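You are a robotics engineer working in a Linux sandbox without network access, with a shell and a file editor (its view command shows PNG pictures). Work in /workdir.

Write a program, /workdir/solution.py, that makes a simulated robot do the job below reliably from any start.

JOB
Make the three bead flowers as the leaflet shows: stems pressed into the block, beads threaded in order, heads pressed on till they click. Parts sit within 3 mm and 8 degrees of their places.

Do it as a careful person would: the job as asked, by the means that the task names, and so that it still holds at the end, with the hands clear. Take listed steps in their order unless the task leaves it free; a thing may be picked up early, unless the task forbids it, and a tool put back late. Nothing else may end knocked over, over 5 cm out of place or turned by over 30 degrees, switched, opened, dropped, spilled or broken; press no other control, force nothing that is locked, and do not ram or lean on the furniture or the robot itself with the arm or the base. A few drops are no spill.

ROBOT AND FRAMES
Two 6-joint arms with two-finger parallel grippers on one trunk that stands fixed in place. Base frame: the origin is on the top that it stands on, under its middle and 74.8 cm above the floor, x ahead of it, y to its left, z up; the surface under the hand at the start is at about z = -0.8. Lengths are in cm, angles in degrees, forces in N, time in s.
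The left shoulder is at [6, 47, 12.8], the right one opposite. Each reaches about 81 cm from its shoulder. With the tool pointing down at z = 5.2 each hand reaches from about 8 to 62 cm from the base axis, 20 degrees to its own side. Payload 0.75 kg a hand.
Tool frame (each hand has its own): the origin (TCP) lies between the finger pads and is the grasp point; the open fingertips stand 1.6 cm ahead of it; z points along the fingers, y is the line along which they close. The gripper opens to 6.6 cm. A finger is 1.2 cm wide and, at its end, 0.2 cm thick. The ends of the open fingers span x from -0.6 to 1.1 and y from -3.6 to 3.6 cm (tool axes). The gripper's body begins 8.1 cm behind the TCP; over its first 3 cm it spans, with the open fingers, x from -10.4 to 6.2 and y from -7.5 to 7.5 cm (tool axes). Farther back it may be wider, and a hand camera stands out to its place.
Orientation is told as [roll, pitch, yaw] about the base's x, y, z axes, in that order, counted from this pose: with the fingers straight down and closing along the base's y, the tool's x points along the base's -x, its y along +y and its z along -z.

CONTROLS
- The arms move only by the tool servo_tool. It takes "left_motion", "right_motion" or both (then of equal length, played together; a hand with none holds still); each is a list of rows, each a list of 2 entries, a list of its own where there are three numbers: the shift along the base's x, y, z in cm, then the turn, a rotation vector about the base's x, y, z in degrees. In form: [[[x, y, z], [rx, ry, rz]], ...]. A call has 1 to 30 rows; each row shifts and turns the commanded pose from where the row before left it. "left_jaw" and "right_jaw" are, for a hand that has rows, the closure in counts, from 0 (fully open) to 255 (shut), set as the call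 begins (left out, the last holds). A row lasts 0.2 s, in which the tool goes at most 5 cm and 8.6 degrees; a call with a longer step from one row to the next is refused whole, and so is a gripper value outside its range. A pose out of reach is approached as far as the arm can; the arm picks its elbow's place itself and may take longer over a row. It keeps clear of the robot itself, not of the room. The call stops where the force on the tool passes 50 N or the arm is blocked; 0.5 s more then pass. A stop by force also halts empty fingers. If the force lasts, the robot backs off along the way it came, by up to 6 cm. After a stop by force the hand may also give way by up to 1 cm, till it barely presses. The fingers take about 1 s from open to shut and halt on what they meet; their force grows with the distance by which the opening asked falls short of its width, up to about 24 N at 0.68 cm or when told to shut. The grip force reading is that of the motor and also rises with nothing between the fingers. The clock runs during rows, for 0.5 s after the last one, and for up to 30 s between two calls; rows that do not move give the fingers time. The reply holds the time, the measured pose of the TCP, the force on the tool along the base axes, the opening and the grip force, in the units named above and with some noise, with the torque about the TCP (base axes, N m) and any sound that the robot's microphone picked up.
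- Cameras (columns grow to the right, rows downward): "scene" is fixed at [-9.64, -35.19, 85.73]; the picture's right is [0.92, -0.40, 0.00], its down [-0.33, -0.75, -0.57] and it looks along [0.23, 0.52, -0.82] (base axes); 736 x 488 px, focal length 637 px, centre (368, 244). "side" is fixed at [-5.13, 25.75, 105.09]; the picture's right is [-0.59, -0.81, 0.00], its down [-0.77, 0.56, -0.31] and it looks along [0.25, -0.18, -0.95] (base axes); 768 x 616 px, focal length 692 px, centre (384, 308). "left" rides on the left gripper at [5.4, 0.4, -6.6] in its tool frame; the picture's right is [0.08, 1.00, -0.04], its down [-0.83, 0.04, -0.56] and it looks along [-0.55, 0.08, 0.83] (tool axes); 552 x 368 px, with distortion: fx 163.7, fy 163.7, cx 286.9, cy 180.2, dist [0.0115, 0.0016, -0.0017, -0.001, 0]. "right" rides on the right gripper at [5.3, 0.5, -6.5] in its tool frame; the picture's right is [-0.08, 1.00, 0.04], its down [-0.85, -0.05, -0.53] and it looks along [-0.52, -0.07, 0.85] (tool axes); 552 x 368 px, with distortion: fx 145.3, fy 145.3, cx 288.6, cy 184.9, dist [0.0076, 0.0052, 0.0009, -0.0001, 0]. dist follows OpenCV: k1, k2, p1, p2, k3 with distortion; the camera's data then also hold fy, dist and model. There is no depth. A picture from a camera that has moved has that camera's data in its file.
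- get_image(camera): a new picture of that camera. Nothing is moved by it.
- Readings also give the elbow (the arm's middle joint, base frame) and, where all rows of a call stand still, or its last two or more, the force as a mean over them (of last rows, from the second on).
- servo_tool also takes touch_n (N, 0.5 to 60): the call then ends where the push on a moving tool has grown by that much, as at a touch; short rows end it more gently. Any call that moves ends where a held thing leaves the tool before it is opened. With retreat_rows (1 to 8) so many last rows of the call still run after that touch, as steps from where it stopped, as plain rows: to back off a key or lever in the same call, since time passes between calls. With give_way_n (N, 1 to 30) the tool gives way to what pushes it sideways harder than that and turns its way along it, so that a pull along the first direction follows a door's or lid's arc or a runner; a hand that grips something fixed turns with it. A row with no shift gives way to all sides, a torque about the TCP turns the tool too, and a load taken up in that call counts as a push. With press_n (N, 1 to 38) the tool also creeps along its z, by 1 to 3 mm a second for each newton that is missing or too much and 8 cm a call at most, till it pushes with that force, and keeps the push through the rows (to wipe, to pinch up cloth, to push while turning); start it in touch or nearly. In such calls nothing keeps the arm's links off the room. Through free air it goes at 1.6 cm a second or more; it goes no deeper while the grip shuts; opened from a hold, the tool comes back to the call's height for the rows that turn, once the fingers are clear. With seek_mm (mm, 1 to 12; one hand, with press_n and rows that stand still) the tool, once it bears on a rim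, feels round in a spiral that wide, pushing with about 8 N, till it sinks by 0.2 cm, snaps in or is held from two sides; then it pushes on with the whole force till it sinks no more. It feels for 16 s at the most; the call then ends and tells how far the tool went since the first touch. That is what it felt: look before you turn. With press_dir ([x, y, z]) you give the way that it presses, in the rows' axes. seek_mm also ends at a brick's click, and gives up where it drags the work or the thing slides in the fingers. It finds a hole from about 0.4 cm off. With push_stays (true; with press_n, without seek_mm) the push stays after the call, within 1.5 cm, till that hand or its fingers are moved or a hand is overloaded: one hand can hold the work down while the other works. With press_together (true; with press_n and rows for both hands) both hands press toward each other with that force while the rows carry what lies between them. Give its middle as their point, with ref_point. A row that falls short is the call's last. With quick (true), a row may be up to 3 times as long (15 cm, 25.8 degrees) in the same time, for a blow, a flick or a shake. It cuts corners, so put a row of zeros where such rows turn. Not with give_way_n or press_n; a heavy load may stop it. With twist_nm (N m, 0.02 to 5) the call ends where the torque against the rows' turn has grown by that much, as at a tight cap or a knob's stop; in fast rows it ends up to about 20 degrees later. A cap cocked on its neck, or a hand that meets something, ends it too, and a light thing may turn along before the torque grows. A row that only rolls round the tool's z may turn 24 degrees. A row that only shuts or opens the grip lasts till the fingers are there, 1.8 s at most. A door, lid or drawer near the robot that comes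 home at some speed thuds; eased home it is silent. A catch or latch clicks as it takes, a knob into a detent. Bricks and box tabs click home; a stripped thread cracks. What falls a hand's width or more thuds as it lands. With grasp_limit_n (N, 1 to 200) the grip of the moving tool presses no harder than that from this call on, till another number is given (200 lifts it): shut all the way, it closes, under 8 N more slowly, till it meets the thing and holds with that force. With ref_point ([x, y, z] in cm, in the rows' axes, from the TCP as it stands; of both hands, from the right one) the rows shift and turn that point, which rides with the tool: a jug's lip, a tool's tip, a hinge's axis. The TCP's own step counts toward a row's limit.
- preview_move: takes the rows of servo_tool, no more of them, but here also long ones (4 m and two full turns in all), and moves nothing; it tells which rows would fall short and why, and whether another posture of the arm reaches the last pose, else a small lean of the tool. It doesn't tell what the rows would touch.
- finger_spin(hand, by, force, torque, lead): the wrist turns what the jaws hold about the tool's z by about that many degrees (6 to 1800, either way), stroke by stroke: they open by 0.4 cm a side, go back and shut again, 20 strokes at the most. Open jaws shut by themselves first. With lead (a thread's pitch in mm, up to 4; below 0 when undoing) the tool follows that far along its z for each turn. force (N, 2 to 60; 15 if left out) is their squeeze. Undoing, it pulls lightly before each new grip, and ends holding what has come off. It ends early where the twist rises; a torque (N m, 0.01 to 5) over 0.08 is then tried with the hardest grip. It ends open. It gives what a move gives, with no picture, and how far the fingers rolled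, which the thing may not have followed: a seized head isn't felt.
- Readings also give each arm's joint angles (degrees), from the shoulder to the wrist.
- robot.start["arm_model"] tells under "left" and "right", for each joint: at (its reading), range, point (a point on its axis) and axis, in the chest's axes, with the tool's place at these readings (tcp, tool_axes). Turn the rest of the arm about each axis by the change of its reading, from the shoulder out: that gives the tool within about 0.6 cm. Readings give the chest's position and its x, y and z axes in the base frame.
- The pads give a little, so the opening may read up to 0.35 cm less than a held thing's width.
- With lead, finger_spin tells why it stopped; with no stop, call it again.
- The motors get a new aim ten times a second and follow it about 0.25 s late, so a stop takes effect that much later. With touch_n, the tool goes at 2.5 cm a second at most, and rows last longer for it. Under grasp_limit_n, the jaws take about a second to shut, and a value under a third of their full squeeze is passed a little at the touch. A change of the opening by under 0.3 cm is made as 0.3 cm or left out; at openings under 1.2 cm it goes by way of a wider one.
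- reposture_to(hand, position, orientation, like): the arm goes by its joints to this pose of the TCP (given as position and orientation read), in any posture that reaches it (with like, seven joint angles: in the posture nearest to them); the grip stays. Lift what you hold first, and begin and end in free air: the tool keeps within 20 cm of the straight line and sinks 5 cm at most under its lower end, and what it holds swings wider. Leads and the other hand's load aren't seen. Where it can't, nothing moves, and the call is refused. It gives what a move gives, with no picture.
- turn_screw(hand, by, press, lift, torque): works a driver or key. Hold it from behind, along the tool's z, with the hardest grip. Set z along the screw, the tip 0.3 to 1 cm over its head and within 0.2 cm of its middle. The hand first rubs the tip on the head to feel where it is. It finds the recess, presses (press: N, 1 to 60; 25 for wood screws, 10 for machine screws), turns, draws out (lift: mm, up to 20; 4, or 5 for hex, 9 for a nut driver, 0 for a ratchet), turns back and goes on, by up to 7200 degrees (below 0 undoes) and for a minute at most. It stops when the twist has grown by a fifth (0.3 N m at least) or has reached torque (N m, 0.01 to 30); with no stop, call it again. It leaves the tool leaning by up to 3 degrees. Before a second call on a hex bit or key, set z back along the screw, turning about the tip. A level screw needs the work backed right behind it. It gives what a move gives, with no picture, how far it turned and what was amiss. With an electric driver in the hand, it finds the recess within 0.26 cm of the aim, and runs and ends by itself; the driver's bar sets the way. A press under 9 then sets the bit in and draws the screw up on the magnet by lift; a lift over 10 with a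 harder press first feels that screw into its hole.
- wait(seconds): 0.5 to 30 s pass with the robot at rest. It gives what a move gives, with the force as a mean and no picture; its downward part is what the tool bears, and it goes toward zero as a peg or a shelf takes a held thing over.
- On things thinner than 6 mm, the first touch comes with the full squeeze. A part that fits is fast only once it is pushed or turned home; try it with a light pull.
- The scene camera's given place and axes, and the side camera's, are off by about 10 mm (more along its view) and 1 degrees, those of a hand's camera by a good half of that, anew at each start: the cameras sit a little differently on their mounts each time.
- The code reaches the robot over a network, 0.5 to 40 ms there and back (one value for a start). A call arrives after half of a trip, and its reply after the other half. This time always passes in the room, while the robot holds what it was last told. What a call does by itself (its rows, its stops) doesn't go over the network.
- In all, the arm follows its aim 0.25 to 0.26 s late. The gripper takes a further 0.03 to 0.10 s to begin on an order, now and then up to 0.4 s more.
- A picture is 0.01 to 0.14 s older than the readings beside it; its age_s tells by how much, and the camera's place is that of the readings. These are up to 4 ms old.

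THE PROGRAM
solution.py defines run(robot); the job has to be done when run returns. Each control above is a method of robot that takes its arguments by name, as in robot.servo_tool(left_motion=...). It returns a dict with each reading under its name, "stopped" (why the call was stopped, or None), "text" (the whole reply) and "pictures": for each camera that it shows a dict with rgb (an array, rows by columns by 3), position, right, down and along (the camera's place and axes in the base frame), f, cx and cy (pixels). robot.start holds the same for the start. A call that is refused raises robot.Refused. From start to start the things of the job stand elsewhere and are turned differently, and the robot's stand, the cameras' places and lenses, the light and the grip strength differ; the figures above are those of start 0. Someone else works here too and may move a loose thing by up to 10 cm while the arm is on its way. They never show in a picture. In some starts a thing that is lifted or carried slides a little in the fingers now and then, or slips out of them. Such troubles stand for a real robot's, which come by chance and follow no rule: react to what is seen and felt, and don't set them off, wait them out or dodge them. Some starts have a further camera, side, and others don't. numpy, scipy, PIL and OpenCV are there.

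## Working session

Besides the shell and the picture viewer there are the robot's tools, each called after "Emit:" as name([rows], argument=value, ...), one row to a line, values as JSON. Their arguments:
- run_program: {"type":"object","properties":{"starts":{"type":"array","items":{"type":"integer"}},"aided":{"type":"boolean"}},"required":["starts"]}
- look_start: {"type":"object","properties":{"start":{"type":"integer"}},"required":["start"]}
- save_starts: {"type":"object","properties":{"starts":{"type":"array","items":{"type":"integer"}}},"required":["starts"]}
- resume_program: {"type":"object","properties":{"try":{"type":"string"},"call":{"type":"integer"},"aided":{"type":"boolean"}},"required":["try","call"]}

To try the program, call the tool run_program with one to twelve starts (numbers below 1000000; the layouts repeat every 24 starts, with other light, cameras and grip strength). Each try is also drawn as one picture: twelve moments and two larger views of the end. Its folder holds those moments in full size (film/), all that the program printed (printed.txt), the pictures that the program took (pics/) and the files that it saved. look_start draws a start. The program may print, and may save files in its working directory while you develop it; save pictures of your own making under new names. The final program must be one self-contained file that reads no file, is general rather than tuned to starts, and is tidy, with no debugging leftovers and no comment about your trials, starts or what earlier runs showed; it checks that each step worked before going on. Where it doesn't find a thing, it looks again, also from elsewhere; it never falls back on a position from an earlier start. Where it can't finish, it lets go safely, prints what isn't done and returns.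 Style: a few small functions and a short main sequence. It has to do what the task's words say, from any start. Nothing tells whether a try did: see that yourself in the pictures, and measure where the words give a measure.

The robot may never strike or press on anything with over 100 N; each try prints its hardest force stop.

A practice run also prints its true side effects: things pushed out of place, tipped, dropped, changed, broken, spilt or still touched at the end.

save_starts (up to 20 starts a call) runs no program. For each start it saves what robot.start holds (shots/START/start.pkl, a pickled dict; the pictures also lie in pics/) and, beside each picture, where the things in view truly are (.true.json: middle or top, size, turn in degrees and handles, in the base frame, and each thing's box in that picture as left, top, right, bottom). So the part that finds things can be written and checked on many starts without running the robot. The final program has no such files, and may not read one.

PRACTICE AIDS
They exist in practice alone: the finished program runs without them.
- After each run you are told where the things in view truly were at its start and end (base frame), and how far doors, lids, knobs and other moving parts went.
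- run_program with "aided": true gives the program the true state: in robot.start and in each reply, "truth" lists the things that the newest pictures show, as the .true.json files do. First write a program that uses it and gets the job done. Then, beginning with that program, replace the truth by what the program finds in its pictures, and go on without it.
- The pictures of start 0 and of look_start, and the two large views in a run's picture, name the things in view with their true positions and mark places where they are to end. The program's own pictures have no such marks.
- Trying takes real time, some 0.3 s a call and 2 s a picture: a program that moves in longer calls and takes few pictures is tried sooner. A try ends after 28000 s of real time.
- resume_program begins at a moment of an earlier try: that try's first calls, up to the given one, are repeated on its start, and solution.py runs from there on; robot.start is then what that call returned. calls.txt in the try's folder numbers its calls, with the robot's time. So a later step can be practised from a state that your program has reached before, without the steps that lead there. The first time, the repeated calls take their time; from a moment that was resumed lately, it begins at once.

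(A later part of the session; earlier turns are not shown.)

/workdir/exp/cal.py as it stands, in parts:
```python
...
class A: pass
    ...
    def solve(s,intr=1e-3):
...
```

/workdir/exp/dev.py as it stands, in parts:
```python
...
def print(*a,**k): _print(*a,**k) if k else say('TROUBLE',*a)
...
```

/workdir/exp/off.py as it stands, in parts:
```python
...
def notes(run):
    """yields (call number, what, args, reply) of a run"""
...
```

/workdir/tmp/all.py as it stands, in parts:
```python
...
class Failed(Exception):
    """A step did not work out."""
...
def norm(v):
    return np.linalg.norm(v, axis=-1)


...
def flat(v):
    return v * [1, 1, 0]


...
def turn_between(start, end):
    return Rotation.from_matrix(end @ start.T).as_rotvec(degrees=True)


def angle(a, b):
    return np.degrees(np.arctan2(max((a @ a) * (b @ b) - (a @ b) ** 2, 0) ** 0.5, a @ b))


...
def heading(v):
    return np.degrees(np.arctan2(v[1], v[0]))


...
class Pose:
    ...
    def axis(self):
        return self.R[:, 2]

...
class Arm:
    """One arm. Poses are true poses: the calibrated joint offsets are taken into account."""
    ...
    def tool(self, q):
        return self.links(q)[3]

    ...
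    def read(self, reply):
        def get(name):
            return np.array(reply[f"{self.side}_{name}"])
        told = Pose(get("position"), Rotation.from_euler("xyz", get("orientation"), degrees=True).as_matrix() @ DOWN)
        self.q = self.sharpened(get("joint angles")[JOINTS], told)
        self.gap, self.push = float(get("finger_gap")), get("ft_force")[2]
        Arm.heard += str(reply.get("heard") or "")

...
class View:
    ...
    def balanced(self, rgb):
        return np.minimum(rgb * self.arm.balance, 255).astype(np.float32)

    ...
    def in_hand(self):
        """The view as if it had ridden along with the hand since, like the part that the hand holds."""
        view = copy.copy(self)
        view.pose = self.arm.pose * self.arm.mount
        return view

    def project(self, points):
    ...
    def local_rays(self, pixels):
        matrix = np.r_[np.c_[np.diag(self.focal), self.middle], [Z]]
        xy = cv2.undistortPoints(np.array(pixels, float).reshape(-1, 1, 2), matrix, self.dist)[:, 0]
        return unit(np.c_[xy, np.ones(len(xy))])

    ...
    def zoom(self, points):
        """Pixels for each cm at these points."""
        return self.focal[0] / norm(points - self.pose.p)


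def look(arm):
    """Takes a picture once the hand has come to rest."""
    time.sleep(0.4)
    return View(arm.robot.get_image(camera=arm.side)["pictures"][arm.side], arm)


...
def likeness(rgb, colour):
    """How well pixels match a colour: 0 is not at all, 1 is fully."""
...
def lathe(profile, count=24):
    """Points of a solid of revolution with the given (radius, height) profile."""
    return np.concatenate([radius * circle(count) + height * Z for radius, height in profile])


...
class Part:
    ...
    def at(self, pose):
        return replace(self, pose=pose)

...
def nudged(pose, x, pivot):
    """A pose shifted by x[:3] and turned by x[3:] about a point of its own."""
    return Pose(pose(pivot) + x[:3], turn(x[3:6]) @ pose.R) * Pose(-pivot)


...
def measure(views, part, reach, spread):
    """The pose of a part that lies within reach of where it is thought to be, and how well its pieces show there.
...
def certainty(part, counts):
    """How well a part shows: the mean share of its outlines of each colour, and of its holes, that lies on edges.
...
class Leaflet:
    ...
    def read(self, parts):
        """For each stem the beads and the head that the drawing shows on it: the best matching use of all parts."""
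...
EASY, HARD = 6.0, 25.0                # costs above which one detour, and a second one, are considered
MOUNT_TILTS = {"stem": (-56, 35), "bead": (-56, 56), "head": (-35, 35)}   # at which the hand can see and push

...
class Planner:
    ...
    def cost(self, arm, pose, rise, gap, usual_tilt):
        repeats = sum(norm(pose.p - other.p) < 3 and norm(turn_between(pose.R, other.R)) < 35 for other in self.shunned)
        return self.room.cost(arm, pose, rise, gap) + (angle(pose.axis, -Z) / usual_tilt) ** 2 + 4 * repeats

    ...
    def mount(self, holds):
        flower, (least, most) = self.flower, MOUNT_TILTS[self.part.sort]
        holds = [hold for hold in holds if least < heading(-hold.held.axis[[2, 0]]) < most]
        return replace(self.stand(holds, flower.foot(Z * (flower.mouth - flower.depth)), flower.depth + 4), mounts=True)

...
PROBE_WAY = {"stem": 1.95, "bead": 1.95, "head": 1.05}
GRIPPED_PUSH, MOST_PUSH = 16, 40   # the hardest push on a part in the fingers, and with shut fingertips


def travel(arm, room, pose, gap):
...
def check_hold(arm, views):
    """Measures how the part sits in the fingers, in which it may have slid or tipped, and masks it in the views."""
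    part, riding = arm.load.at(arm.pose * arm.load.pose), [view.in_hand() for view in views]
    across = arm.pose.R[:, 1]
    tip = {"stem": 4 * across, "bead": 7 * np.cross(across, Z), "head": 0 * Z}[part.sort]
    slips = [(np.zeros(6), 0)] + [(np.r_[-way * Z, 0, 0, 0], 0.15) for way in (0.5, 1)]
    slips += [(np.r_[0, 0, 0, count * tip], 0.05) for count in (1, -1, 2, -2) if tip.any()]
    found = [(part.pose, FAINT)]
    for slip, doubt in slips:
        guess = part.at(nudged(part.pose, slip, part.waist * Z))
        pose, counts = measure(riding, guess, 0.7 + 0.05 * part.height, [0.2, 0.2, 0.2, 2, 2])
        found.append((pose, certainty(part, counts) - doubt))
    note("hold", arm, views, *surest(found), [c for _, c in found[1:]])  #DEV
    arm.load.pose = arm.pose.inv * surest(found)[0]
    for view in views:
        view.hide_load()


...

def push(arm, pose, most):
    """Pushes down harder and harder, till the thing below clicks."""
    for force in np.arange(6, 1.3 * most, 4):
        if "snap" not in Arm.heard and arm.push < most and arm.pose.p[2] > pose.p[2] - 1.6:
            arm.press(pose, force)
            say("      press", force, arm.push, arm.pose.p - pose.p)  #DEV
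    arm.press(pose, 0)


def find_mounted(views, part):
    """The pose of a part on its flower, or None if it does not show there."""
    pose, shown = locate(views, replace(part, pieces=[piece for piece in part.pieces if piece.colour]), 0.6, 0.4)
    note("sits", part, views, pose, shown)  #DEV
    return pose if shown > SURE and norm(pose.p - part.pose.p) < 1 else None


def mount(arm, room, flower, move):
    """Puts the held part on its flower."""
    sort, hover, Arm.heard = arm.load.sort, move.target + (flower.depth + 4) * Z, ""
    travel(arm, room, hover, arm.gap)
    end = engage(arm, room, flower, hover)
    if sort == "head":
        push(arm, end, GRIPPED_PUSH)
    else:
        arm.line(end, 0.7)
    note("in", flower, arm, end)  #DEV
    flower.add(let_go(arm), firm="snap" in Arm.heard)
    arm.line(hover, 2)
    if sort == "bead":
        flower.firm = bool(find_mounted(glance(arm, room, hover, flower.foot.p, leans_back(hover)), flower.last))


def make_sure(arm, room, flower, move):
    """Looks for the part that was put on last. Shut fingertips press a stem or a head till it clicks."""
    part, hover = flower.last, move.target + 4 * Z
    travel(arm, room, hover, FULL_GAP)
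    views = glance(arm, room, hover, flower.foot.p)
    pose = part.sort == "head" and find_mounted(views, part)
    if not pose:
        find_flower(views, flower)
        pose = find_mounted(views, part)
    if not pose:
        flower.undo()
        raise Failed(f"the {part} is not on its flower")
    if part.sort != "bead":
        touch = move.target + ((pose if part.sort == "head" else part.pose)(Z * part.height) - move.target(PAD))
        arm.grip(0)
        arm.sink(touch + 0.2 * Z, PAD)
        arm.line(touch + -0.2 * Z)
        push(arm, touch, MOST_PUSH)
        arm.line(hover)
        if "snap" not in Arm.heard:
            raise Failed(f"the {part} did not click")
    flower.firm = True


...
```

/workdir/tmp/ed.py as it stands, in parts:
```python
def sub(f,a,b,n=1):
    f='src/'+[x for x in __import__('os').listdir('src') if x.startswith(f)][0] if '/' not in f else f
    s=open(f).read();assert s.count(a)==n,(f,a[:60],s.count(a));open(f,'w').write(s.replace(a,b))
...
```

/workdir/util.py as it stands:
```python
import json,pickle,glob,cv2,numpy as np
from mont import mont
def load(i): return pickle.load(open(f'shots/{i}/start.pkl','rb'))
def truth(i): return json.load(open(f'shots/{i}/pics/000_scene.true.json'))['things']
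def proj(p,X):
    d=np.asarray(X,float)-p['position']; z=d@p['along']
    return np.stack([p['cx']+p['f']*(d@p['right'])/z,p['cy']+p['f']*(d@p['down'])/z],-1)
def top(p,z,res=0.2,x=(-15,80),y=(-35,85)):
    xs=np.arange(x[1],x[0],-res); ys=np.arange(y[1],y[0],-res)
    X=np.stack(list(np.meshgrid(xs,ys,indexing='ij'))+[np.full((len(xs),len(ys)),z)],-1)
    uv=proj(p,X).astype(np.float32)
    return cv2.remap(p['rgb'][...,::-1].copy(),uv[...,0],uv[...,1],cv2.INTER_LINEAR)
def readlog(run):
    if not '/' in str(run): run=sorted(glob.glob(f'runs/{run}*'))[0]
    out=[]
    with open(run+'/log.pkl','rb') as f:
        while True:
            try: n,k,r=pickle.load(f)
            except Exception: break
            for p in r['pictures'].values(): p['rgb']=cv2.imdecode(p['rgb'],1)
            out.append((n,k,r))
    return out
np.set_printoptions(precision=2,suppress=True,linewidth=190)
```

```bash
cd /workdir && export OMP_NUM_THREADS=1 OPENBLAS_NUM_THREADS=1 && cp -r src tmp/src_035 && cat > tmp/tu4.py <<'E'
exec(open('exp/off.py').read())
D=pickle.load(open('tmp/tulips.pkl','rb'));ims=[]
for r,n,w,m,a in D:
    if w=='hold':
        arm,V=a[0],a[1]
        part=arm.load.at(arm.pose*arm.load.pose);riding=[v.in_hand() for v in V];across=arm.pose.R[:,1]
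        out=[]
        for slip in [np.zeros(6)]+[np.r_[-w*Z,0,0,0] for w in(.5,1)]+[np.r_[0,0,0,k*across] for k in(12,-12,24,-24)]:
            g=part.at(nudged(part.pose,slip,part.waist*Z))
            pose,c=measure(riding,g,.7+.05*part.height,[.2,.2,.2,2,2])
            out.append('%.2f/%+3.0f/%+.1f'%(certainty(part,c),turn_between(part.pose.R,pose.R)@across,(pose(Z*part.waist)-part.middle)[2]))
        print(r[:3],r[9:],n,'M' if m else 's','t%3.0f'%heading(-arm.load.pose.axis[[2,0]]),' '.join(out))
E
python3 tmp/tu4.py > tmp/o.txt; grep ' M ' tmp/o.txt; grep ' s ' tmp/o.txt | head -20
```

```text
030 108 1154 M t -0 0.70/ +1/-0.2 0.68/ +1/-0.4 0.66/ +1/-0.8 0.34/+13/-0.1 0.64/-11/-0.0 0.35/+24/-0.1 0.50/-23/+0.1
030 109 855 M t -0 0.38/ +0/-0.3 0.40/ +0/-0.5 0.38/ +1/-0.7 0.31/+13/-0.1 0.66/-12/-0.1 0.32/+24/-0.1 0.53/-23/+0.1
030 111 942 M t -0 0.58/ -0/-0.0 0.65/ -1/-0.4 0.57/ -1/-0.7 0.37/+12/-0.0 0.35/-12/-0.1 0.38/+24/-0.1 0.63/-24/+0.0
030 90 1265 M t  0 0.62/ -1/+0.1 0.57/ -1/-0.2 0.54/ -1/-1.1 0.31/+11/-0.0 0.61/-12/+0.1 0.26/+24/+0.0 0.70/-23/+0.3
030 90 1282 M t -1 0.62/ -1/+0.0 0.58/ -2/-0.2 0.61/ -3/-1.1 0.32/+13/-0.0 0.69/-12/+0.2 0.27/+24/-0.0 0.70/-23/+0.2
030 91 860 M t -0 0.44/ -0/-0.2 0.45/ -0/-0.4 0.43/ -0/-0.8 0.35/+13/+0.1 0.66/-12/-0.0 0.38/+24/+0.1 0.69/-23/+0.0
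030 92 924 M t 10 0.75/ +0/-0.1 0.75/ +1/-0.2 0.60/ +1/-0.7 0.41/+12/+0.0 0.41/-12/-0.1 0.37/+23/+0.1 0.62/-23/-0.0
030 93 959 M t  0 0.57/ -1/-0.2 0.53/ -0/-0.3 0.51/ -0/-0.6 0.29/+12/-0.2 0.60/-12/-0.0 0.31/+24/-0.2 0.60/-23/+0.2
031 100 889 M t  0 0.34/ -1/-0.0 0.32/ -0/-0.5 0.27/ +0/-0.7 0.34/+12/-0.1 0.69/-13/-0.2 0.31/+24/-0.1 0.68/-23/+0.0
031 102 1171 M t -1 0.58/ +0/-0.2 0.57/ +0/-0.4 0.57/ +1/-0.7 0.32/+12/+0.0 0.64/-11/-0.1 0.35/+24/-0.0 0.60/-23/+0.1
031 103 1230 M t 10 0.72/ +0/+0.0 0.70/ +1/-0.4 0.71/ +1/-0.7 0.41/+11/+0.0 0.37/-12/+0.0 0.36/+24/+0.0 0.60/-24/-0.1
031 104 936 M t -0 0.61/ -1/-0.2 0.31/ -0/-0.4 0.29/ +0/-0.6 0.28/+12/-0.0 0.66/-13/-0.1 0.31/+24/-0.1 0.60/-23/+0.0
031 106 986 M t  0 0.58/ -0/+0.0 0.55/ -0/-0.5 0.56/ -0/-0.8 0.36/+12/-0.0 0.74/-13/-0.1 0.37/+24/-0.1 0.68/-24/+0.1
031 107 1200 M t -0 0.63/ +0/-0.1 0.57/ +1/-0.3 0.57/ -1/-1.3 0.27/+12/-0.0 0.62/-11/-0.0 0.29/+24/+0.1 0.52/-24/+0.0
031 96 1060 M t  0 0.55/ +1/+0.1 0.10/ -0/-0.7 0.11/ +0/-1.0 0.27/+11/+0.2 0.74/-13/+0.3 0.11/+24/-0.2 0.76/-23/+0.6
031 97 951 M t 10 0.70/ +0/-0.2 0.67/ +1/-0.4 0.57/ +1/-0.7 0.31/+12/-0.1 0.30/-12/-0.1 0.29/+22/-0.1 0.44/-24/-0.1
031 98 1149 M t 10 0.75/ -0/-0.1 0.72/ +0/-0.2 0.67/ +0/-0.7 0.39/+12/+0.1 0.34/-12/-0.0 0.37/+24/+0.1 0.62/-23/+0.1
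033 121 1131 M t  0 0.30/ -1/-0.2 0.26/ -1/-0.4 0.28/ +0/-0.7 0.30/+12/-0.3 0.64/-12/-0.1 0.31/+24/-0.1 0.59/-24/+0.1
033 123 1370 M t  1 0.64/ -1/-0.1 0.57/ -1/-0.5 0.50/ +1/-0.8 0.30/+12/-0.1 0.60/-12/-0.1 0.30/+24/-0.1 0.58/-24/-0.1
033 125 1389 M t  1 0.58/ -1/+0.1 0.57/ +1/-0.2 0.18/ -1/-0.8 0.29/+11/+0.1 0.78/-12/+0.3 0.27/+24/+0.1 0.79/-23/+0.5
034 126 1219 M t -0 0.54/ -0/-0.3 0.54/ -0/-0.4 0.52/ -0/-0.7 0.29/+13/-0.1 0.61/-11/-0.2 0.33/+24/-0.1 0.56/-23/-0.0
034 127 956 M t 10 0.68/ +2/+0.2 0.59/ +2/-0.2 0.52/ +2/-0.7 0.35/+10/+0.1 0.30/-12/+0.2 0.35/+23/+0.2 0.57/-23/+0.1
034 128 1027 M t -0 0.60/ +0/-0.1 0.61/ +0/-0.4 0.64/ +1/-0.9 0.35/+13/+0.0 0.35/-11/-0.1 0.38/+23/-0.0 0.53/-24/+0.0
034 129 939 M t -1 0.63/ +1/+0.5 0.12/ -0/-0.6 0.11/ +0/-0.9 0.40/+10/+0.5 0.49/-13/+0.3 0.34/+24/+0.4 0.19/-24/+0.1
034 130 940 M t  0 0.53/ -1/-0.3 0.53/ -1/-0.4 0.52/ -1/-0.6 0.30/+12/-0.3 0.63/-12/-0.1 0.32/+24/-0.2 0.60/-23/+0.0
034 131 950 M t  0 0.58/ -0/-0.2 0.59/ -0/-0.4 0.51/ +0/-0.7 0.35/+12/-0.2 0.67/-11/-0.1 0.35/+23/-0.2 0.63/-23/+0.0
034 132 1004 M t  0 0.43/ +0/-0.2 0.40/ +0/-0.4 0.38/ +1/-0.8 0.37/+13/+0.1 0.70/-12/-0.1 0.36/+24/-0.0 0.68/-24/+0.1
034 133 885 M t  0 0.59/ -0/-0.2 0.59/ -0/-0.4 0.59/ +0/-0.7 0.34/+11/+0.0 0.64/-13/-0.1 0.34/+23/-0.0 0.63/-24/+0.1
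034 134 953 M t -0 0.67/ -1/+0.0 0.81/ -1/-0.4 0.65/ +0/-0.8 0.30/+12/-0.1 0.78/-12/-0.1 0.33/+24/-0.1 0.72/-24/+0.1
034 135 910 M t -0 0.45/ -0/+0.4 0.51/ -0/-0.3 0.48/ -2/-0.7 0.24/+12/+0.4 0.64/-13/+0.1 0.26/+24/+0.5 0.62/-25/+0.1
034 136 976 M t -0 0.60/ +1/+0.1 0.58/ +1/-0.0 0.50/ -2/-0.7 0.27/+12/+0.4 0.65/-11/+0.4 0.25/+24/+0.3 0.46/-25/+0.2
034 137 1102 M t -0 0.35/ +0/-0.0 0.28/ +0/-0.3 0.28/ +1/-0.6 0.30/+13/-0.1 0.63/-12/+0.1 0.31/+23/-0.1 0.56/-23/+0.2
035 138 920 M t -1 0.66/ +0/-0.2 0.63/ +1/-0.5 0.61/ +1/-0.7 0.29/+12/-0.2 0.69/-11/-0.1 0.34/+24/-0.2 0.62/-24/+0.0
035 139 912 M t -0 0.49/ -1/+0.1 0.54/ -0/-0.3 0.51/ -0/-0.8 0.29/+12/+0.2 0.57/-13/+0.2 0.33/+23/+0.2 0.59/-24/+0.2
035 140 971 M t 10 0.73/ +0/-0.0 0.72/ +0/-0.3 0.66/ +0/-0.7 0.40/+12/-0.0 0.33/-12/-0.1 0.37/+24/-0.0 0.52/-24/+0.0
035 141 916 M t -0 0.28/ -1/+0.0 0.25/ -0/-0.4 0.26/ -1/-0.8 0.31/+12/+0.2 0.65/-12/+0.2 0.30/+23/+0.1 0.51/-24/+0.1
035 142 964 M t  0 0.34/ -0/-0.1 0.33/ +0/-0.4 0.32/ +0/-0.7 0.37/+12/-0.0 0.73/-12/-0.0 0.36/+24/-0.1 0.76/-23/+0.2
035 143 905 M t  0 0.54/ -0/+0.1 0.20/ -0/-0.6 0.27/ -0/-1.1 0.22/+12/+0.1 0.73/-12/+0.1 0.18/+24/+0.2 0.27/-24/+0.0
035 143 921 M t -0 0.35/ -0/+0.3 0.18/ +0/-0.5 0.26/ -0/-1.0 0.62/+12/+0.2 0.68/-11/+0.5 0.38/+23/+0.1 0.53/-24/+0.2
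035 143 937 M t  0 0.73/ -1/+0.1 0.25/ -0/-0.6 0.29/ -0/-1.1 0.23/+12/+0.3 0.22/-12/-0.1 0.11/+24/+0.3 0.25/-24/-0.1
035 144 966 M t  0 0.72/ -1/-0.2 0.67/ -1/-0.4 0.68/ -0/-0.7 0.36/+13/+0.1 0.33/-11/-0.1 0.40/+23/+0.1 0.55/-24/+0.0
035 145 946 M t -0 0.63/ -0/-0.2 0.64/ +0/-0.6 0.62/ +0/-0.8 0.35/+12/-0.3 0.64/-11/-0.2 0.32/+24/-0.2 0.58/-24/-0.1
035 146 939 M t 11 0.68/ +1/-0.0 0.67/ +1/-0.2 0.55/ +1/-0.6 0.33/+12/+0.1 0.39/-11/-0.0 0.33/+24/+0.1 0.64/-24/+0.1
035 147 1035 M t -1 0.31/ +0/-0.0 0.28/ -0/-0.3 0.33/ +0/-0.8 0.31/+12/+0.1 0.60/-12/-0.0 0.33/+24/+0.1 0.51/-23/+0.1
035 148 949 M t -0 0.33/ -0/-0.0 0.37/ -0/-0.5 0.36/ +0/-0.7 0.33/+12/-0.1 0.74/-12/-0.1 0.36/+24/-0.1 0.71/-23/+0.1
035 149 897 M t -0 0.34/ -1/-0.3 0.34/ -0/-0.4 0.29/ -0/-0.8 0.31/+11/-0.0 0.66/-12/-0.1 0.30/+24/-0.2 0.53/-23/+0.0
030 108 1102 s t-77 0.02/ +0/-0.0 0.01/ +0/-0.5 0.01/ +0/-1.0 0.02/+12/-0.0 0.02/-12/+0.0 0.02/+24/-0.0 0.01/-24/-0.0
030 108 1125 s t-48 0.01/ -0/+0.0 0.01/ -0/-0.5 0.01/ -0/-1.0 0.01/+12/-0.0 0.01/-12/+0.0 0.01/+24/+0.0 0.01/-24/+0.0
030 109 827 s t 49 0.07/ +0/+0.0 0.09/ -0/-0.5 0.07/ -0/-1.0 0.05/+12/-0.0 0.06/-12/-0.0 0.09/+24/+0.0 0.07/-24/-0.0
030 111 914 s t-48 0.00/ +0/+0.0 0.00/ +0/-0.5 0.00/ +0/-1.0 0.00/+12/+0.0 0.00/-12/+0.0 0.00/+24/+0.0 0.00/-24/+0.0
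030 90 1236 s t-48 0.00/ +0/+0.0 0.00/ +0/-0.5 0.00/ +0/-1.0 0.00/+12/+0.0 0.00/-12/+0.0 0.00/+24/+0.0 0.00/-24/+0.0
030 91 832 s t-48 0.09/ +0/-0.0 0.12/ +0/-0.5 0.10/ +0/-1.0 0.11/+12/-0.0 0.14/-12/+0.0 0.10/+24/+0.0 0.12/-24/+0.0
030 92 896 s t 48 0.00/ +0/+0.0 0.00/ +0/-0.5 0.00/ +0/-1.0 0.00/+12/+0.0 0.00/-12/+0.0 0.00/+24/+0.0 0.00/-24/+0.0
030 93 931 s t-49 0.00/ +0/+0.0 0.00/ +0/-0.5 0.00/ +0/-1.0 0.00/+12/+0.0 0.00/-12/+0.0 0.00/+24/+0.0 0.00/-24/+0.0
031 100 860 s t-48 0.00/ +0/+0.0 0.01/ -0/-0.5 0.01/ -0/-1.0 0.00/+12/+0.0 0.00/-12/+0.0 0.01/+24/-0.0 0.01/-24/+0.0
031 101 880 s t 57 0.00/ -0/+0.0 0.00/ -0/-0.5 0.00/ -0/-1.0 0.00/+12/+0.0 0.00/-12/-0.0 0.00/+24/+0.0 0.00/-24/+0.0
031 102 1119 s t-99 0.00/ +0/+0.0 0.00/ +0/-0.5 0.00/ +0/-1.0 0.00/+12/-0.0 0.00/-12/-0.0 0.00/+24/+0.0 0.00/-24/+0.0
031 102 1143 s t-48 0.00/ +0/+0.0 0.00/ +0/-0.5 0.00/ +0/-1.0 0.00/+12/+0.0 0.00/-12/+0.0 0.00/+24/+0.0 0.00/-24/+0.0
031 103 1202 s t 48 0.00/ +0/+0.0 0.00/ +0/-0.5 0.00/ +0/-1.0 0.00/+12/+0.0 0.00/-12/+0.0 0.00/+24/+0.0 0.00/-24/+0.0
031 104 885 s t-89 0.01/ +0/-0.0 0.01/ -0/-0.5 0.00/ -0/-1.0 0.02/+12/-0.0 0.02/-12/+0.0 0.01/+24/+0.0 0.01/-24/+0.0
031 104 908 s t-48 0.01/ +0/+0.0 0.02/ -0/-0.5 0.01/ +0/-1.0 0.01/+12/-0.0 0.02/-12/-0.0 0.01/+24/-0.0 0.02/-24/+0.0
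031 106 958 s t-49 0.00/ +0/+0.0 0.00/ +0/-0.5 0.00/ +0/-1.0 0.00/+12/+0.0 0.00/-12/+0.0 0.00/+24/+0.0 0.00/-24/+0.0
031 107 1172 s t-48 0.00/ +0/+0.0 0.00/ +0/-0.5 0.00/ +0/-1.0 0.00/+12/+0.0 0.00/-12/+0.0 0.00/+24/+0.0 0.00/-24/+0.0
031 118 65 s t 57 0.64/ +1/-0.0 0.64/ +2/-0.0 0.16/ +0/-0.8 0.52/+11/-0.1 0.42/-11/+0.1 0.47/+24/-0.1 0.32/-23/+0.0
031 96 1008 s t-88 0.00/ -0/+0.0 0.00/ +0/-0.5 0.00/ -0/-1.0 0.00/+12/+0.0 0.00/-12/-0.0 0.00/+24/-0.0 0.00/-24/-0.0
031 96 1032 s t-48 0.00/ +0/+0.0 0.00/ +0/-0.5 0.00/ +0/-1.0 0.00/+12/+0.0 0.00/-12/+0.0 0.00/+24/+0.0 0.00/-24/+0.0
```

```bash
cd /workdir && export OMP_NUM_THREADS=1 OPENBLAS_NUM_THREADS=1 && cat > tmp/tu5.py <<'E'
exec(open('exp/off.py').read())
D=pickle.load(open('tmp/tulips.pkl','rb'));R=[]
def ball(r,z): return lathe([(r*np.cos(t),z+r*np.sin(t)) for t in np.linspace(-1.4,1.4,7)],16)
for r,n,w,m,a in D:
    if w=='see' and m and angle(a[2].axis,Z)<10:
        p=a[0].at(a[2]);s=p.waist/3;V=a[1]
        # triangulate the yellow blob
        P=[];Dv=[];rad=[]
        for v in V:
            c=v.project(p.pose(Z*4*s));k=v.zoom(p.pose(Z*4*s));like=likeness(v.balanced(v.rgb),'yellow')
            yy,xx=np.mgrid[:like.shape[0],:like.shape[1]];mk=(np.hypot(xx-c[0],yy-c[1])<1.1*k)&(like>.35)
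            if mk.sum()<20: continue
            px=np.array([xx[mk].mean(),yy[mk].mean()]);d=v.pose.R@v.local_rays(px)[0];P.append(v.pose.p);Dv.append(d);rad.append(np.sqrt(mk.sum()/np.pi*(d@v.pose.axis)**3)/k)
        if len(P)<3: continue
        Ms=[np.eye(3)-np.outer(d,d) for d in Dv];x=np.linalg.solve(sum(Ms),sum(M@q for M,q in zip(Ms,P)))
        F=np.array([np.cross(V[-1].tool.R[:,1],Z),V[-1].tool.R[:,1],Z])
        R.append(np.r_[F@(x-p.pose.p)/s,np.mean(rad)/s,F@(x-a[0].pose.p)/s]);print(r[9:],R[-1].round(2))
print(np.median(R,0).round(2),np.std(R,0).round(2))
E
python3 tmp/tu5.py | tail -22
```

```text
129 [-0.13  0.01  4.52  0.51  0.05  0.02  4.02]
130 [0.1  0.05 3.92 0.48 0.16 0.11 4.17]
131 [ 0.03 -0.    3.84  0.49  0.02 -0.06  4.05]
132 [-0.01  0.01  3.98  0.52 -0.02  0.01  4.05]
133 [ 0.05 -0.    3.86  0.51 -0.06  0.05  3.98]
134 [-0.01  0.06  3.81  0.5  -0.1   0.06  3.84]
135 [ 0.01  0.01  3.81  0.44 -0.22  0.04  4.19]
136 [-0.08 -0.05  4.13  0.44 -0.09 -0.09  4.1 ]
137 [-0.01 -0.02  4.15  0.45 -0.14 -0.09  4.13]
138 [-0.03  0.06  3.83  0.45 -0.05 -0.04  3.94]
139 [ 0.04 -0.02  4.33  0.5  -0.02  0.06  4.  ]
140 [ 0.03  0.07  3.91  0.5  -0.14  0.14  4.2 ]
141 [ 0.05 -0.    3.78  0.45 -0.15 -0.07  3.74]
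142 [-0.03 -0.01  4.03  0.5  -0.04 -0.08  4.26]
143 [ 0.03  0.04  3.83  0.5  -0.24 -0.01  3.98]
144 [ 0.06 -0.    3.95  0.45  0.06 -0.03  4.06]
145 [-0.02  0.02  3.81  0.48 -0.04  0.03  3.91]
146 [ 0.03 -0.01  4.05  0.46 -0.03 -0.11  4.07]
147 [-0.04  0.05  3.97  0.57 -0.06 -0.12  3.97]
148 [ 0.02 -0.02  3.86  0.48 -0.02  0.05  4.2 ]
149 [-0.05  0.11  3.84  0.5  -0.13  0.02  4.02]
[-0.    0.01  3.91  0.49 -0.04 -0.    4.04] [0.05 0.04 0.15 0.04 0.1  0.07 0.12]
```

```bash
cd /workdir && export OMP_NUM_THREADS=1 OPENBLAS_NUM_THREADS=1 && cat > tmp/tu4.py <<'E'
exec(open('exp/off.py').read())
D=pickle.load(open('tmp/tulips.pkl','rb'));ims=[]
for r,n,w,m,a in D:
    if w=='hold' and m and (heading(-a[0].load.pose.axis[[2,0]])>5 or r[9:] in('143','144','90')):
        arm,V=a[0],a[1]
        for v in V: v.arm=arm
        part=arm.load.at(arm.pose*arm.load.pose);riding=[v.in_hand() for v in V];across=arm.pose.R[:,1];ahead=np.cross(across,Z)
        for sp in(2,5,9):
            out=[]
            for slip in [np.zeros(6)]+[np.r_[-w*Z,0,0,0] for w in(.5,)]+[np.r_[0,0,0,k*across] for k in(-5,5,10,20)]:
                g=part.at(nudged(part.pose,slip,part.waist*Z))
                pose,c=measure(riding,g,.7+.05*part.height,[.2,.2,.2,sp,sp])
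                out.append('%.2f/%+3.0f/%+.2f/%+.2f'%(certainty(part,c),turn_between(part.pose.R,pose.R)@across,(pose.p-part.pose.p)@ahead,(pose.p-part.pose.p)[2]))
            print(r[9:].ljust(3),str(n).ljust(4),sp,' '.join(out))
E
python3 tmp/tu4.py
```

```text
90  1265 2 0.60/ -1/+0.05/+0.10 0.54/ -1/+0.14/-0.24 0.62/ -5/+0.24/+0.08 0.34/ +5/-0.24/+0.06 0.32/+10/-0.50/+0.06 0.28/+19/-0.96/+0.22
90  1265 5 0.69/ -4/+0.19/+0.14 0.55/ -1/+0.17/-0.35 0.61/ -5/+0.24/+0.06 0.32/ +0/-0.00/+0.12 0.31/+11/-0.52/+0.09 0.30/+17/-0.79/+0.19
90  1265 9 0.64/ -4/+0.21/+0.07 0.63/ -8/+0.53/-0.33 0.68/ -5/+0.26/+0.03 0.68/ -4/+0.20/+0.15 0.31/ +5/-0.24/+0.08 0.31/+18/-0.85/+0.24
90  1282 2 0.62/ -1/+0.03/+0.05 0.58/ -2/+0.13/-0.24 0.66/ -5/+0.24/+0.10 0.32/ +4/-0.22/+0.00 0.32/+10/-0.47/+0.00 0.27/+20/-1.00/+0.15
90  1282 5 0.68/ -3/+0.12/+0.08 0.65/ -3/+0.21/-0.20 0.69/ -4/+0.19/+0.08 0.65/ +1/-0.06/+0.05 0.34/ +6/-0.31/+0.00 0.29/+18/-0.91/+0.11
90  1282 9 0.70/ -4/+0.16/+0.09 0.65/ -3/+0.20/-0.20 0.67/ -4/+0.17/+0.04 0.66/ -2/+0.07/+0.09 0.32/ +1/-0.06/+0.06 0.32/+18/-0.89/+0.13
92  924  2 0.75/ +0/+0.02/-0.10 0.75/ +1/+0.12/-0.25 0.74/ -0/+0.05/-0.12 0.73/ +1/-0.00/-0.08 0.41/+10/-0.53/+0.08 0.37/+18/-0.97/+0.23
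92  924  5 0.75/ +1/+0.02/-0.10 0.74/ +1/+0.11/-0.23 0.75/ +0/+0.03/-0.10 0.74/ +1/+0.01/-0.08 0.74/ +1/-0.01/-0.05 0.39/+14/-0.74/+0.16
92  924  9 0.75/ +1/+0.02/-0.10 0.74/ +1/+0.13/-0.27 0.75/ +1/+0.03/-0.11 0.74/ +1/+0.02/-0.09 0.75/ +1/+0.01/-0.09 0.73/ +1/+0.01/-0.09
103 1230 2 0.72/ +0/-0.12/+0.03 0.70/ +1/+0.12/-0.41 0.71/ -1/-0.10/+0.05 0.72/ +2/-0.14/-0.01 0.46/ +9/-0.52/+0.05 0.38/+20/-1.01/+0.16
103 1230 5 0.72/ +1/-0.12/+0.03 0.69/ +1/+0.11/-0.41 0.72/ +0/-0.12/+0.03 0.72/ +1/-0.13/+0.03 0.72/ +1/-0.13/+0.02 0.41/+17/-0.90/+0.12
103 1230 9 0.72/ +1/-0.12/+0.03 0.70/ +1/+0.11/-0.41 0.72/ +1/-0.12/+0.03 0.72/ +1/-0.13/+0.03 0.72/ +1/-0.13/+0.03 0.68/ +1/-0.13/+0.01
97  951  2 0.70/ +0/+0.03/-0.18 0.67/ +1/+0.14/-0.39 0.68/ -0/+0.04/-0.18 0.72/ +1/+0.02/-0.19 0.36/ +7/-0.29/-0.13 0.28/+19/-0.89/+0.05
97  951  5 0.71/ +0/+0.03/-0.18 0.68/ +1/+0.14/-0.41 0.70/ +0/+0.03/-0.18 0.70/ +0/+0.03/-0.18 0.71/ +0/+0.03/-0.18 0.71/ +1/+0.02/-0.18
97  951  9 0.70/ +0/+0.03/-0.18 0.68/ +1/+0.14/-0.41 0.71/ +0/+0.03/-0.19 0.71/ +0/+0.03/-0.18 0.70/ +0/+0.03/-0.18 0.70/ +0/+0.02/-0.17
98  1149 2 0.75/ -0/+0.11/-0.06 0.72/ +0/+0.22/-0.23 0.73/ -1/+0.12/-0.04 0.74/ +1/+0.09/-0.06 0.40/+11/-0.50/+0.15 0.37/+19/-0.92/+0.29
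98  1149 5 0.75/ -0/+0.11/-0.05 0.71/ +0/+0.23/-0.24 0.75/ -0/+0.11/-0.05 0.74/ -0/+0.11/-0.06 0.75/ +0/+0.11/-0.07 0.39/+16/-0.78/+0.24
98  1149 9 0.75/ -0/+0.11/-0.05 0.72/ +0/+0.23/-0.24 0.74/ -0/+0.11/-0.05 0.74/ -0/+0.11/-0.05 0.75/ -0/+0.11/-0.05 0.73/ -0/+0.11/-0.05
127 956  2 0.68/ +2/-0.05/+0.20 0.59/ +2/+0.14/-0.19 0.67/ +1/-0.05/+0.22 0.67/ +3/-0.05/+0.18 0.65/ +3/-0.06/+0.13 0.35/+19/-0.85/+0.35
127 956  5 0.68/ +2/-0.05/+0.19 0.60/ +3/+0.13/-0.17 0.66/ +2/-0.04/+0.17 0.68/ +2/-0.05/+0.19 0.68/ +2/-0.05/+0.19 0.64/ +3/-0.04/+0.13
127 956  9 0.69/ +2/-0.05/+0.19 0.59/ +3/+0.12/-0.16 0.68/ +2/-0.05/+0.20 0.68/ +2/-0.05/+0.19 0.68/ +2/-0.05/+0.19 0.66/ +2/-0.05/+0.18
140 971  2 0.73/ +0/-0.04/-0.01 0.72/ +0/+0.13/-0.33 0.69/ -1/+0.04/-0.14 0.72/ +2/-0.05/-0.06 0.42/+10/-0.52/-0.00 0.38/+19/-0.94/+0.14
140 971  5 0.75/ +0/-0.04/-0.02 0.72/ +0/+0.13/-0.34 0.74/ -0/-0.04/-0.01 0.76/ +0/-0.04/-0.03 0.77/ +1/-0.04/-0.04 0.40/+15/-0.78/+0.09
140 971  9 0.75/ +0/-0.04/-0.03 0.72/ +0/+0.14/-0.34 0.75/ +0/-0.03/-0.03 0.76/ +0/-0.04/-0.03 0.76/ +0/-0.04/-0.02 0.76/ +1/-0.04/-0.03
143 905  2 0.34/ -0/-0.03/+0.03 0.37/ -1/+0.12/-0.49 0.73/ -5/+0.23/-0.20 0.36/ +5/-0.27/-0.01 0.35/+10/-0.48/-0.01 0.35/+19/-0.93/+0.11
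143 905  5 0.34/ -1/-0.02/+0.04 0.77/ -4/+0.26/-0.43 0.75/ -8/+0.36/-0.17 0.37/ +6/-0.31/-0.02 0.35/ +8/-0.40/-0.01 0.35/+18/-0.88/+0.11
143 905  9 0.71/ -5/+0.19/-0.13 0.78/ -4/+0.24/-0.42 0.74/-13/+0.62/-0.07 0.35/ +2/-0.13/+0.01 0.37/ +6/-0.33/-0.01 0.35/+18/-0.86/+0.12
143 921  2 0.37/ +0/-0.00/-0.13 0.35/ +1/+0.05/-0.32 0.71/ -4/+0.19/-0.07 0.66/+10/-0.43/-0.16 0.67/+10/-0.45/-0.15 0.36/+20/-0.90/-0.02
143 921  5 0.68/+10/-0.44/-0.17 0.66/+10/-0.38/-0.35 0.75/ -1/+0.05/-0.13 0.68/+10/-0.45/-0.16 0.66/+10/-0.45/-0.14 0.68/+10/-0.46/-0.14
143 921  9 0.67/+10/-0.45/-0.16 0.66/+10/-0.39/-0.34 0.70/ -7/+0.39/-0.03 0.65/+10/-0.45/-0.15 0.66/+10/-0.45/-0.14 0.68/+10/-0.46/-0.15
143 937  2 0.39/ +0/-0.00/-0.06 0.33/ +0/+0.07/-0.26 0.74/ -4/+0.20/+0.00 0.69/ +9/-0.40/-0.09 0.70/+10/-0.42/-0.09 0.37/+20/-0.90/+0.06
143 937  5 0.70/ +9/-0.41/-0.08 0.68/+10/-0.36/-0.25 0.77/ -1/+0.08/-0.04 0.70/ +9/-0.42/-0.08 0.71/+10/-0.42/-0.07 0.70/+10/-0.43/-0.09
143 937  9 0.70/ +9/-0.42/-0.08 0.67/+10/-0.36/-0.25 0.38/ +1/-0.03/-0.06 0.70/ +9/-0.42/-0.07 0.70/+10/-0.42/-0.07 0.70/+10/-0.42/-0.09
144 966  2 0.72/ -1/+0.05/-0.18 0.67/ -1/+0.16/-0.39 0.70/ -1/+0.06/-0.18 0.69/ -0/-0.05/+0.05 0.36/+10/-0.59/+0.11 0.39/+20/-1.03/+0.21
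144 966  5 0.70/ -1/+0.05/-0.18 0.67/ -1/+0.18/-0.44 0.70/ -1/+0.06/-0.18 0.72/ -1/+0.05/-0.18 0.67/ -1/-0.02/-0.01 0.40/+20/-1.04/+0.22
144 966  9 0.70/ -1/+0.05/-0.18 0.67/ -1/+0.18/-0.44 0.70/ -1/+0.05/-0.18 0.70/ -1/+0.05/-0.18 0.72/ -1/+0.05/-0.18 0.67/ -1/+0.03/-0.12
146 939  2 0.68/ +1/+0.15/-0.05 0.67/ +1/+0.25/-0.18 0.65/ -0/+0.15/-0.02 0.66/ +2/+0.14/-0.07 0.36/ +9/-0.33/+0.09 0.32/+20/-0.93/+0.29
146 939  5 0.67/ +1/+0.15/-0.05 0.66/ +1/+0.22/-0.15 0.66/ +1/+0.14/-0.04 0.68/ +1/+0.15/-0.06 0.66/ +1/+0.14/-0.06 0.67/ +2/+0.14/-0.07
146 939  9 0.66/ +1/+0.14/-0.05 0.66/ +1/+0.21/-0.15 0.66/ +1/+0.14/-0.05 0.66/ +1/+0.14/-0.05 0.66/ +1/+0.14/-0.05 0.67/ +1/+0.15/-0.06
```

```bash
cd /workdir && export OMP_NUM_THREADS=1 OPENBLAS_NUM_THREADS=1 && cat > tmp/tu6.py <<'E'
exec(open('exp/off.py').read())
import collections
R=collections.defaultdict(list)
for r in sorted(glob.glob('runs/03[45]*')):
    for n,w,get,L in notes(r):
        if w=='move':
            a=get();cur=a[1];mounts=a[2].mounts
        if w=='hold' and mounts and cur.sort=='head' and cur.colour!='red':
            arm,V=get()[:2]
            for v in V: v.arm=arm
            part=arm.load.at(arm.pose*arm.load.pose);riding=[v.in_hand() for v in V];across=arm.pose.R[:,1];ahead=np.cross(across,Z)
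            ref=measure(riding,part,.7+.05*part.height,[.2,.2,.2,2,2])[0]
            for sp in(2,5.5,8):
                for k in(0,-15,-7,7,15):
                    g=part.at(nudged(part.pose,np.r_[0,0,0,k*across],part.waist*Z))
                    pose,c=measure(riding,g,.7+.05*part.height,[.2,.2,.2,sp,sp])
                    R[cur.colour,sp,k].append((angle(pose.axis,ref.axis),norm(flat(pose.p-ref.p)),certainty(part,c)))
for k in sorted(R): print(k,len(R[k]),'med',np.median(R[k],0).round(2),'max',np.max(R[k],0).round(2))
E
python3 tmp/tu6.py; cat exp/e_slip.py exp/dev.py tmp/ed.py
```

```text
('blue', 2, -15) 25 med [13.13  0.47  0.51] max [15.14  0.53  0.86]
('blue', 2, -7) 25 med [1.12 0.04 0.92] max [2.22 0.09 0.94]
('blue', 2, 0) 25 med [0.   0.   0.92] max [0.   0.   0.95]
('blue', 2, 7) 25 med [1.01 0.05 0.92] max [1.79 0.1  0.96]
('blue', 2, 15) 25 med [6.93 0.31 0.62] max [11.84  0.5   0.8 ]
('blue', 5.5, -15) 25 med [0.22 0.01 0.92] max [0.95 0.03 0.95]
('blue', 5.5, -7) 25 med [0.08 0.   0.92] max [0.51 0.02 0.95]
('blue', 5.5, 0) 25 med [0.09 0.   0.91] max [0.32 0.02 0.95]
('blue', 5.5, 7) 25 med [0.21 0.01 0.92] max [0.58 0.03 0.95]
('blue', 5.5, 15) 25 med [0.43 0.02 0.92] max [0.86 0.05 0.96]
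('blue', 8, -15) 25 med [0.09 0.   0.92] max [0.58 0.02 0.95]
('blue', 8, -7) 25 med [0.06 0.   0.92] max [0.42 0.01 0.95]
('blue', 8, 0) 25 med [0.1  0.   0.92] max [0.36 0.02 0.95]
('blue', 8, 7) 25 med [0.16 0.   0.92] max [0.4  0.03 0.95]
('blue', 8, 15) 25 med [0.23 0.01 0.92] max [0.59 0.04 0.95]
('white', 2, -15) 25 med [13.22  0.43  0.55] max [15.34  0.76  0.83]
('white', 2, -7) 25 med [1.31 0.04 0.88] max [5.65 0.16 0.94]
('white', 2, 0) 25 med [0.  0.  0.9] max [0.   0.   0.94]
('white', 2, 7) 25 med [1.19 0.04 0.89] max [2.56 0.09 0.94]
('white', 2, 15) 25 med [11.24  0.35  0.61] max [14.88  0.53  0.88]
('white', 5.5, -15) 25 med [0.25 0.01 0.89] max [0.98 0.03 0.94]
('white', 5.5, -7) 25 med [0.08 0.   0.9 ] max [0.38 0.02 0.94]
('white', 5.5, 0) 25 med [0.09 0.   0.89] max [0.42 0.01 0.94]
('white', 5.5, 7) 25 med [0.25 0.01 0.89] max [0.81 0.03 0.94]
('white', 5.5, 15) 25 med [0.46 0.02 0.9 ] max [1.25 0.04 0.94]
('white', 8, -15) 25 med [0.11 0.   0.9 ] max [0.41 0.02 0.94]
('white', 8, -7) 25 med [0.08 0.   0.89] max [0.4  0.01 0.94]
('white', 8, 0) 25 med [0.1  0.   0.89] max [0.47 0.02 0.94]
('white', 8, 7) 25 med [0.17 0.01 0.9 ] max [0.66 0.02 0.94]
('white', 8, 15) 25 med [0.27 0.01 0.89] max [0.86 0.03 0.94]


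_travel=travel;VICTIMS=[];_rng=None
def travel(arm,room,pose,gap):
    if arm.load and _B.part in VICTIMS:
        VICTIMS.remove(_B.part);goal=arm.joints_for(pose);way=[arm.goal]+list(room.route(arm,goal,gap))
        k=int(np.argmax([norm(flat(arm.tool(a).p-arm.tool(b).p)) for a,b in zip(way,way[1:])]));a,b=way[k:k+2];t=_rng.uniform(.2,.7)
        arm.play(way[1:k+1]+[a+t*(b-a)]);say('DROP',arm.load,arm.pose.p);arm.play([a+(t+.15)*(b-a)]*2,arm.gap+.8);arm.grip(0)
        raise Failed('slipped')
    _travel(arm,room,pose,gap)
def run(robot):
    global _B,_rng
    _B=B=Builder(robot);B.get_bearings();B.make_room();S=B.scene;_rng=np.random.default_rng(int(abs(S.block.p[0])*1000))
    for sort,n in(('stem',1),('bead',3),('head',2)):
        P=[p for p in S.parts if p.sort==sort];VICTIMS.extend(P[i] for i in _rng.permutation(len(P))[:n])
    lost=[]
    for sort in ("stem", "bead", "head"):
        for flower in sorted(S.flowers, key=lambda flower: flower.parts[0].height):
            while flower not in lost and flower.to_do and flower.to_do[0].sort == sort:
                try: B.add(flower)
                except B.troubles as e:
                    say('GIVEUP',e);lost.append(flower);B.withdraw()
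    say('DONE',[len(f.to_do) for f in S.flowers]);B.withdraw()


# ---- development logging
import pickle as _pk, time as _tm, traceback as _tb
np.set_printoptions(precision=2,suppress=True,linewidth=190)
_OUT=open('out.txt','w'); LOG=[]; DEV={'n':0,'t':0,'truth':None}
def say(*a): print('[%d %.0fs]'%(DEV['n'],DEV['t']),*[('%.2f'%x if isinstance(x,float) else x) for x in a],file=_OUT,flush=True)
_print=print
def print(*a,**k): _print(*a,**k) if k else say('TROUBLE',*a)
class Logged:
    def __init__(s,robot):
        s._r=robot; s.start=robot.start; s.Refused=robot.Refused; s._f=open('log.pkl','wb'); s._keep('start',{},robot.start)
    def _keep(s,name,k,r):
        r=dict(r); r['pictures']={c:dict(p,rgb=cv2.imencode('.png',p['rgb'])[1]) for c,p in r['pictures'].items()}
        _pk.dump((name,k,r),s._f); s._f.flush(); DEV['t']=r.get('time',DEV['t']); DEV['truth']=r.get('truth',DEV['truth']); DEV['last']=r
    def __getattr__(s,name):
        def call(**k):
            r=getattr(s._r,name)(**k); DEV['n']+=1; s._keep(name,k,r)
            odd={a:b for a,b in r.items() if b and not a.startswith(('left_','right_','chest','left joints','right joints')) and a not in('text','time','pictures','truth','taken')}
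            odd=[f'{a}: {b}' for a,b in odd.items() if a!='stops so far']+[l for l in r.get('text','').split('\n') if l and ':' not in l and l!='taken']
            if odd: say('   !!',odd)
            return r
        return call
_run=run
def run(robot):
    t=_tm.time()
    try: _run(Logged(robot))
    except Exception as e: say("CRASH",_tb.format_exc()[-500:] if not isinstance(e,Failed) else e)
    finally: say('real time',_tm.time()-t,'cpu',_tm.process_time())
def sub(f,a,b,n=1):
    f='src/'+[x for x in __import__('os').listdir('src') if x.startswith(f)][0] if '/' not in f else f
    s=open(f).read();assert s.count(a)==n,(f,a[:60],s.count(a));open(f,'w').write(s.replace(a,b))
def span(f,a,b,new):
    """replace from a up to (not including) b; b None = end"""
    f='src/'+[x for x in __import__('os').listdir('src') if x.startswith(f)][0] if '/' not in f else f
    s=open(f).read();assert s.count(a)==1,(f,a,s.count(a));i=s.index(a);j=s.index(b,i+1) if b else len(s);open(f,'w').write(s[:i]+new+s[j:])
```

```bash
cd /workdir && export OMP_NUM_THREADS=1 OPENBLAS_NUM_THREADS=1 && python3 - <<'E'
exec(open('tmp/ed.py').read())
sub('h_','''    tip = {"stem": 4 * across, "bead": 7 * np.cross(across, Z), "head": 0 * Z}[part.sort]''',
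'''    tip, lean = {"stem": (4 * across, 2), "bead": (7 * np.cross(across, Z), 2), "head": (0 * Z, 8)}[part.sort]''')
sub('h_','[0.2, 0.2, 0.2, 2, 2])','[0.2, 0.2, 0.2, lean, lean])')
sub('h_','GRIPPED_PUSH, MOST_PUSH = 16, 40','GRIPPED_PUSH, MOST_PUSH = 13, 40')
sub('h_','''def push(arm, pose, most):
    """Pushes down harder and harder, till the thing below clicks."""''','''def push(arm, pose, most, way):
    """Pushes down harder and harder, till the thing below clicks or has yielded that way."""''')
sub('h_','pose.p[2] - 1.6:','pose.p[2] - way:')
sub('h_','''        push(arm, end, GRIPPED_PUSH)
''','''        push(arm, end, GRIPPED_PUSH, HEAD_YIELD)
        if "snap" not in Arm.heard and arm.pose.p[2] < end.p[2] - HEAD_YIELD:
            if not find_mounted([look(arm)], arm.load.at(end * arm.load.pose)):
                raise Failed(f"the {arm.load} missed the stem")
''')
sub('h_','push(arm, touch, MOST_PUSH)','push(arm, touch, MOST_PUSH, 1.6)')
sub('h_','''with shut fingertips
''','''with shut fingertips
HEAD_YIELD = 0.45                  # a hand that gets farther than that has slid on the head or tipped it
''')
sub('g_','''MOUNT_TILTS = {"stem": (-56, 35), "bead": (-56, 56), "head": (-35, 35)}   # at which the hand can see and push''',
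'''# Tilts at which the hand can see and push. The red head's cup hides its socket unless the hand leans.
MOUNT_TILTS = {"stem": (-56, 35), "bead": (-56, 56), "head": (-35, 35), "red head": (15, 35)}''')
sub('g_','MOUNT_TILTS[self.part.sort]','MOUNT_TILTS.get(str(self.part), MOUNT_TILTS[self.part.sort])')
sub('g_','+ 4 * repeats','+ 5 * repeats**2')
E
cat tmp/plan3.py; (python3 tmp/plan3.py 0 24 2 > tmp/p0.txt 2>&1 &  python3 tmp/plan3.py 1 24 2 > tmp/p1.txt 2>&1; wait); cat tmp/p0.txt tmp/p1.txt | cut -c1-250
```

```text
"""plan3.py seed0 seed1 step: plan-only test; seeds < 24 are the layouts as they are, others shuffled"""
exec(open('exp/off.py').read())
say=note=lambda *a:None
def layout(seed):
    A,S=pickle.load(open('tmp/lay_%d.pkl'%(seed%24),'rb'));rng=np.random.default_rng(seed)
    P=[p for p in S.loose if p.sort!='stem'];pl=[flat(p.middle)+Z*S.table for p in P]
    for tries in range(3000*(seed>=24)):
        for p,i in zip(P,rng.permutation(len(P))): p.pose=p.laid(pl[i]+flat(rng.uniform(-1,1,3)),turn(Z*rng.uniform(0,360))@turn(Y*p.leans[0])).pose
        if all(s.distance(p.pose(p.points)).min()>m for p in P for s,m in [(x,.8) for x in S.solids(p)+S.stands]+[(x,0) for x in S.walls+S.leaflet.sheets]): break
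    return A,S
def sim(seed):
    A,S=layout(seed);t=time.time();out=[];B=object.__new__(Builder);B.scene,B.arms=S,A
    for a in A: a.goal=a.joints
    def step(part):
        p,m=B.plan(part,[]);a=m.arm;gap=opening(p,m.held);room=Room(S,A,p);f=S.flower_of(p)
        r1=room.route(a,a.joints_for(m.grasp+HOVER*Z),gap);a.goal=r1[-1];a.load=p.at(m.held)
        try: r2=room.route(a,a.joints_for(m.target+(f.depth+4 if m.mounts else HOVER)*Z),gap);a.goal=r2[-1]
        finally: a.load=None
        p.pose=m.target*m.held
        if m.mounts: f.add(p.pose,True)
        c=min(room.clearance(a,a.joints_for(x),gap) for x in(m.grasp,m.target))
        if m.mounts and p.sort!='bead':
            pc=Planner(S,A,p).press().cost if S.to_do else 0
            if pc>15: out.append('PRESS %s %.0f'%(p,pc))
        return '%s%s%.0f'%('' if p is part else 'nb-',a.side[0],m.cost)+('(%.2f)'%c if c<.15 else '')
    for p in [p for p in S.loose if p.sort!='stem']+[None]+S.to_do:
        if p is None: out.append('|');continue
        o=[];at=p.middle[:2].round().tolist()
        try:
            if '|' not in out:
                if hemmed_in(S,A,p): o=['early',step(p)]
            else:
                while p in S.to_do:
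                    o.append(step(p))
                    if len(o)>6: raise Failed('loop')
        except Failed as e:
            o.append('FAIL '+str(e)[:12])
            if '|' in out: S.flower_of(p).add(p.pose,True)
        o=' '.join(o)
        if '(' in o or 'FAIL' in o or o.count(' ')>1: out.append(p.colour[:3]+p.sort[0]+str(at)+' '+o)
    print(seed,seed%24,'%.0fs'%(time.time()-t),'; '.join(o for o in out if o!='|'),flush=True)
if __name__=='__main__' and len(sys.argv)>3:
    for seed in range(*map(int,sys.argv[1:4])): sim(seed)
0 0 21s redh[23.0, 13.0] l12 l13 l3
2 2 19s redh[42.0, -6.0] r12 r13 l3
4 4 14s 
6 6 18s 
8 8 22s redh[21.0, 39.0] l12 l12 l3
10 10 15s 
12 12 21s redh[18.0, 18.0] l11 l13 l3
14 14 17s 
16 16 14s 
18 18 14s 
20 20 13s 
22 22 17s 
1 1 16s 
3 3 15s 
5 5 13s 
7 7 14s 
9 9 13s 
11 11 14s 
13 13 15s 
15 15 14s 
17 17 23s redh[11.0, 27.0] l10 l12 l3
19 19 16s 
21 21 13s 
23 23 15s 
```

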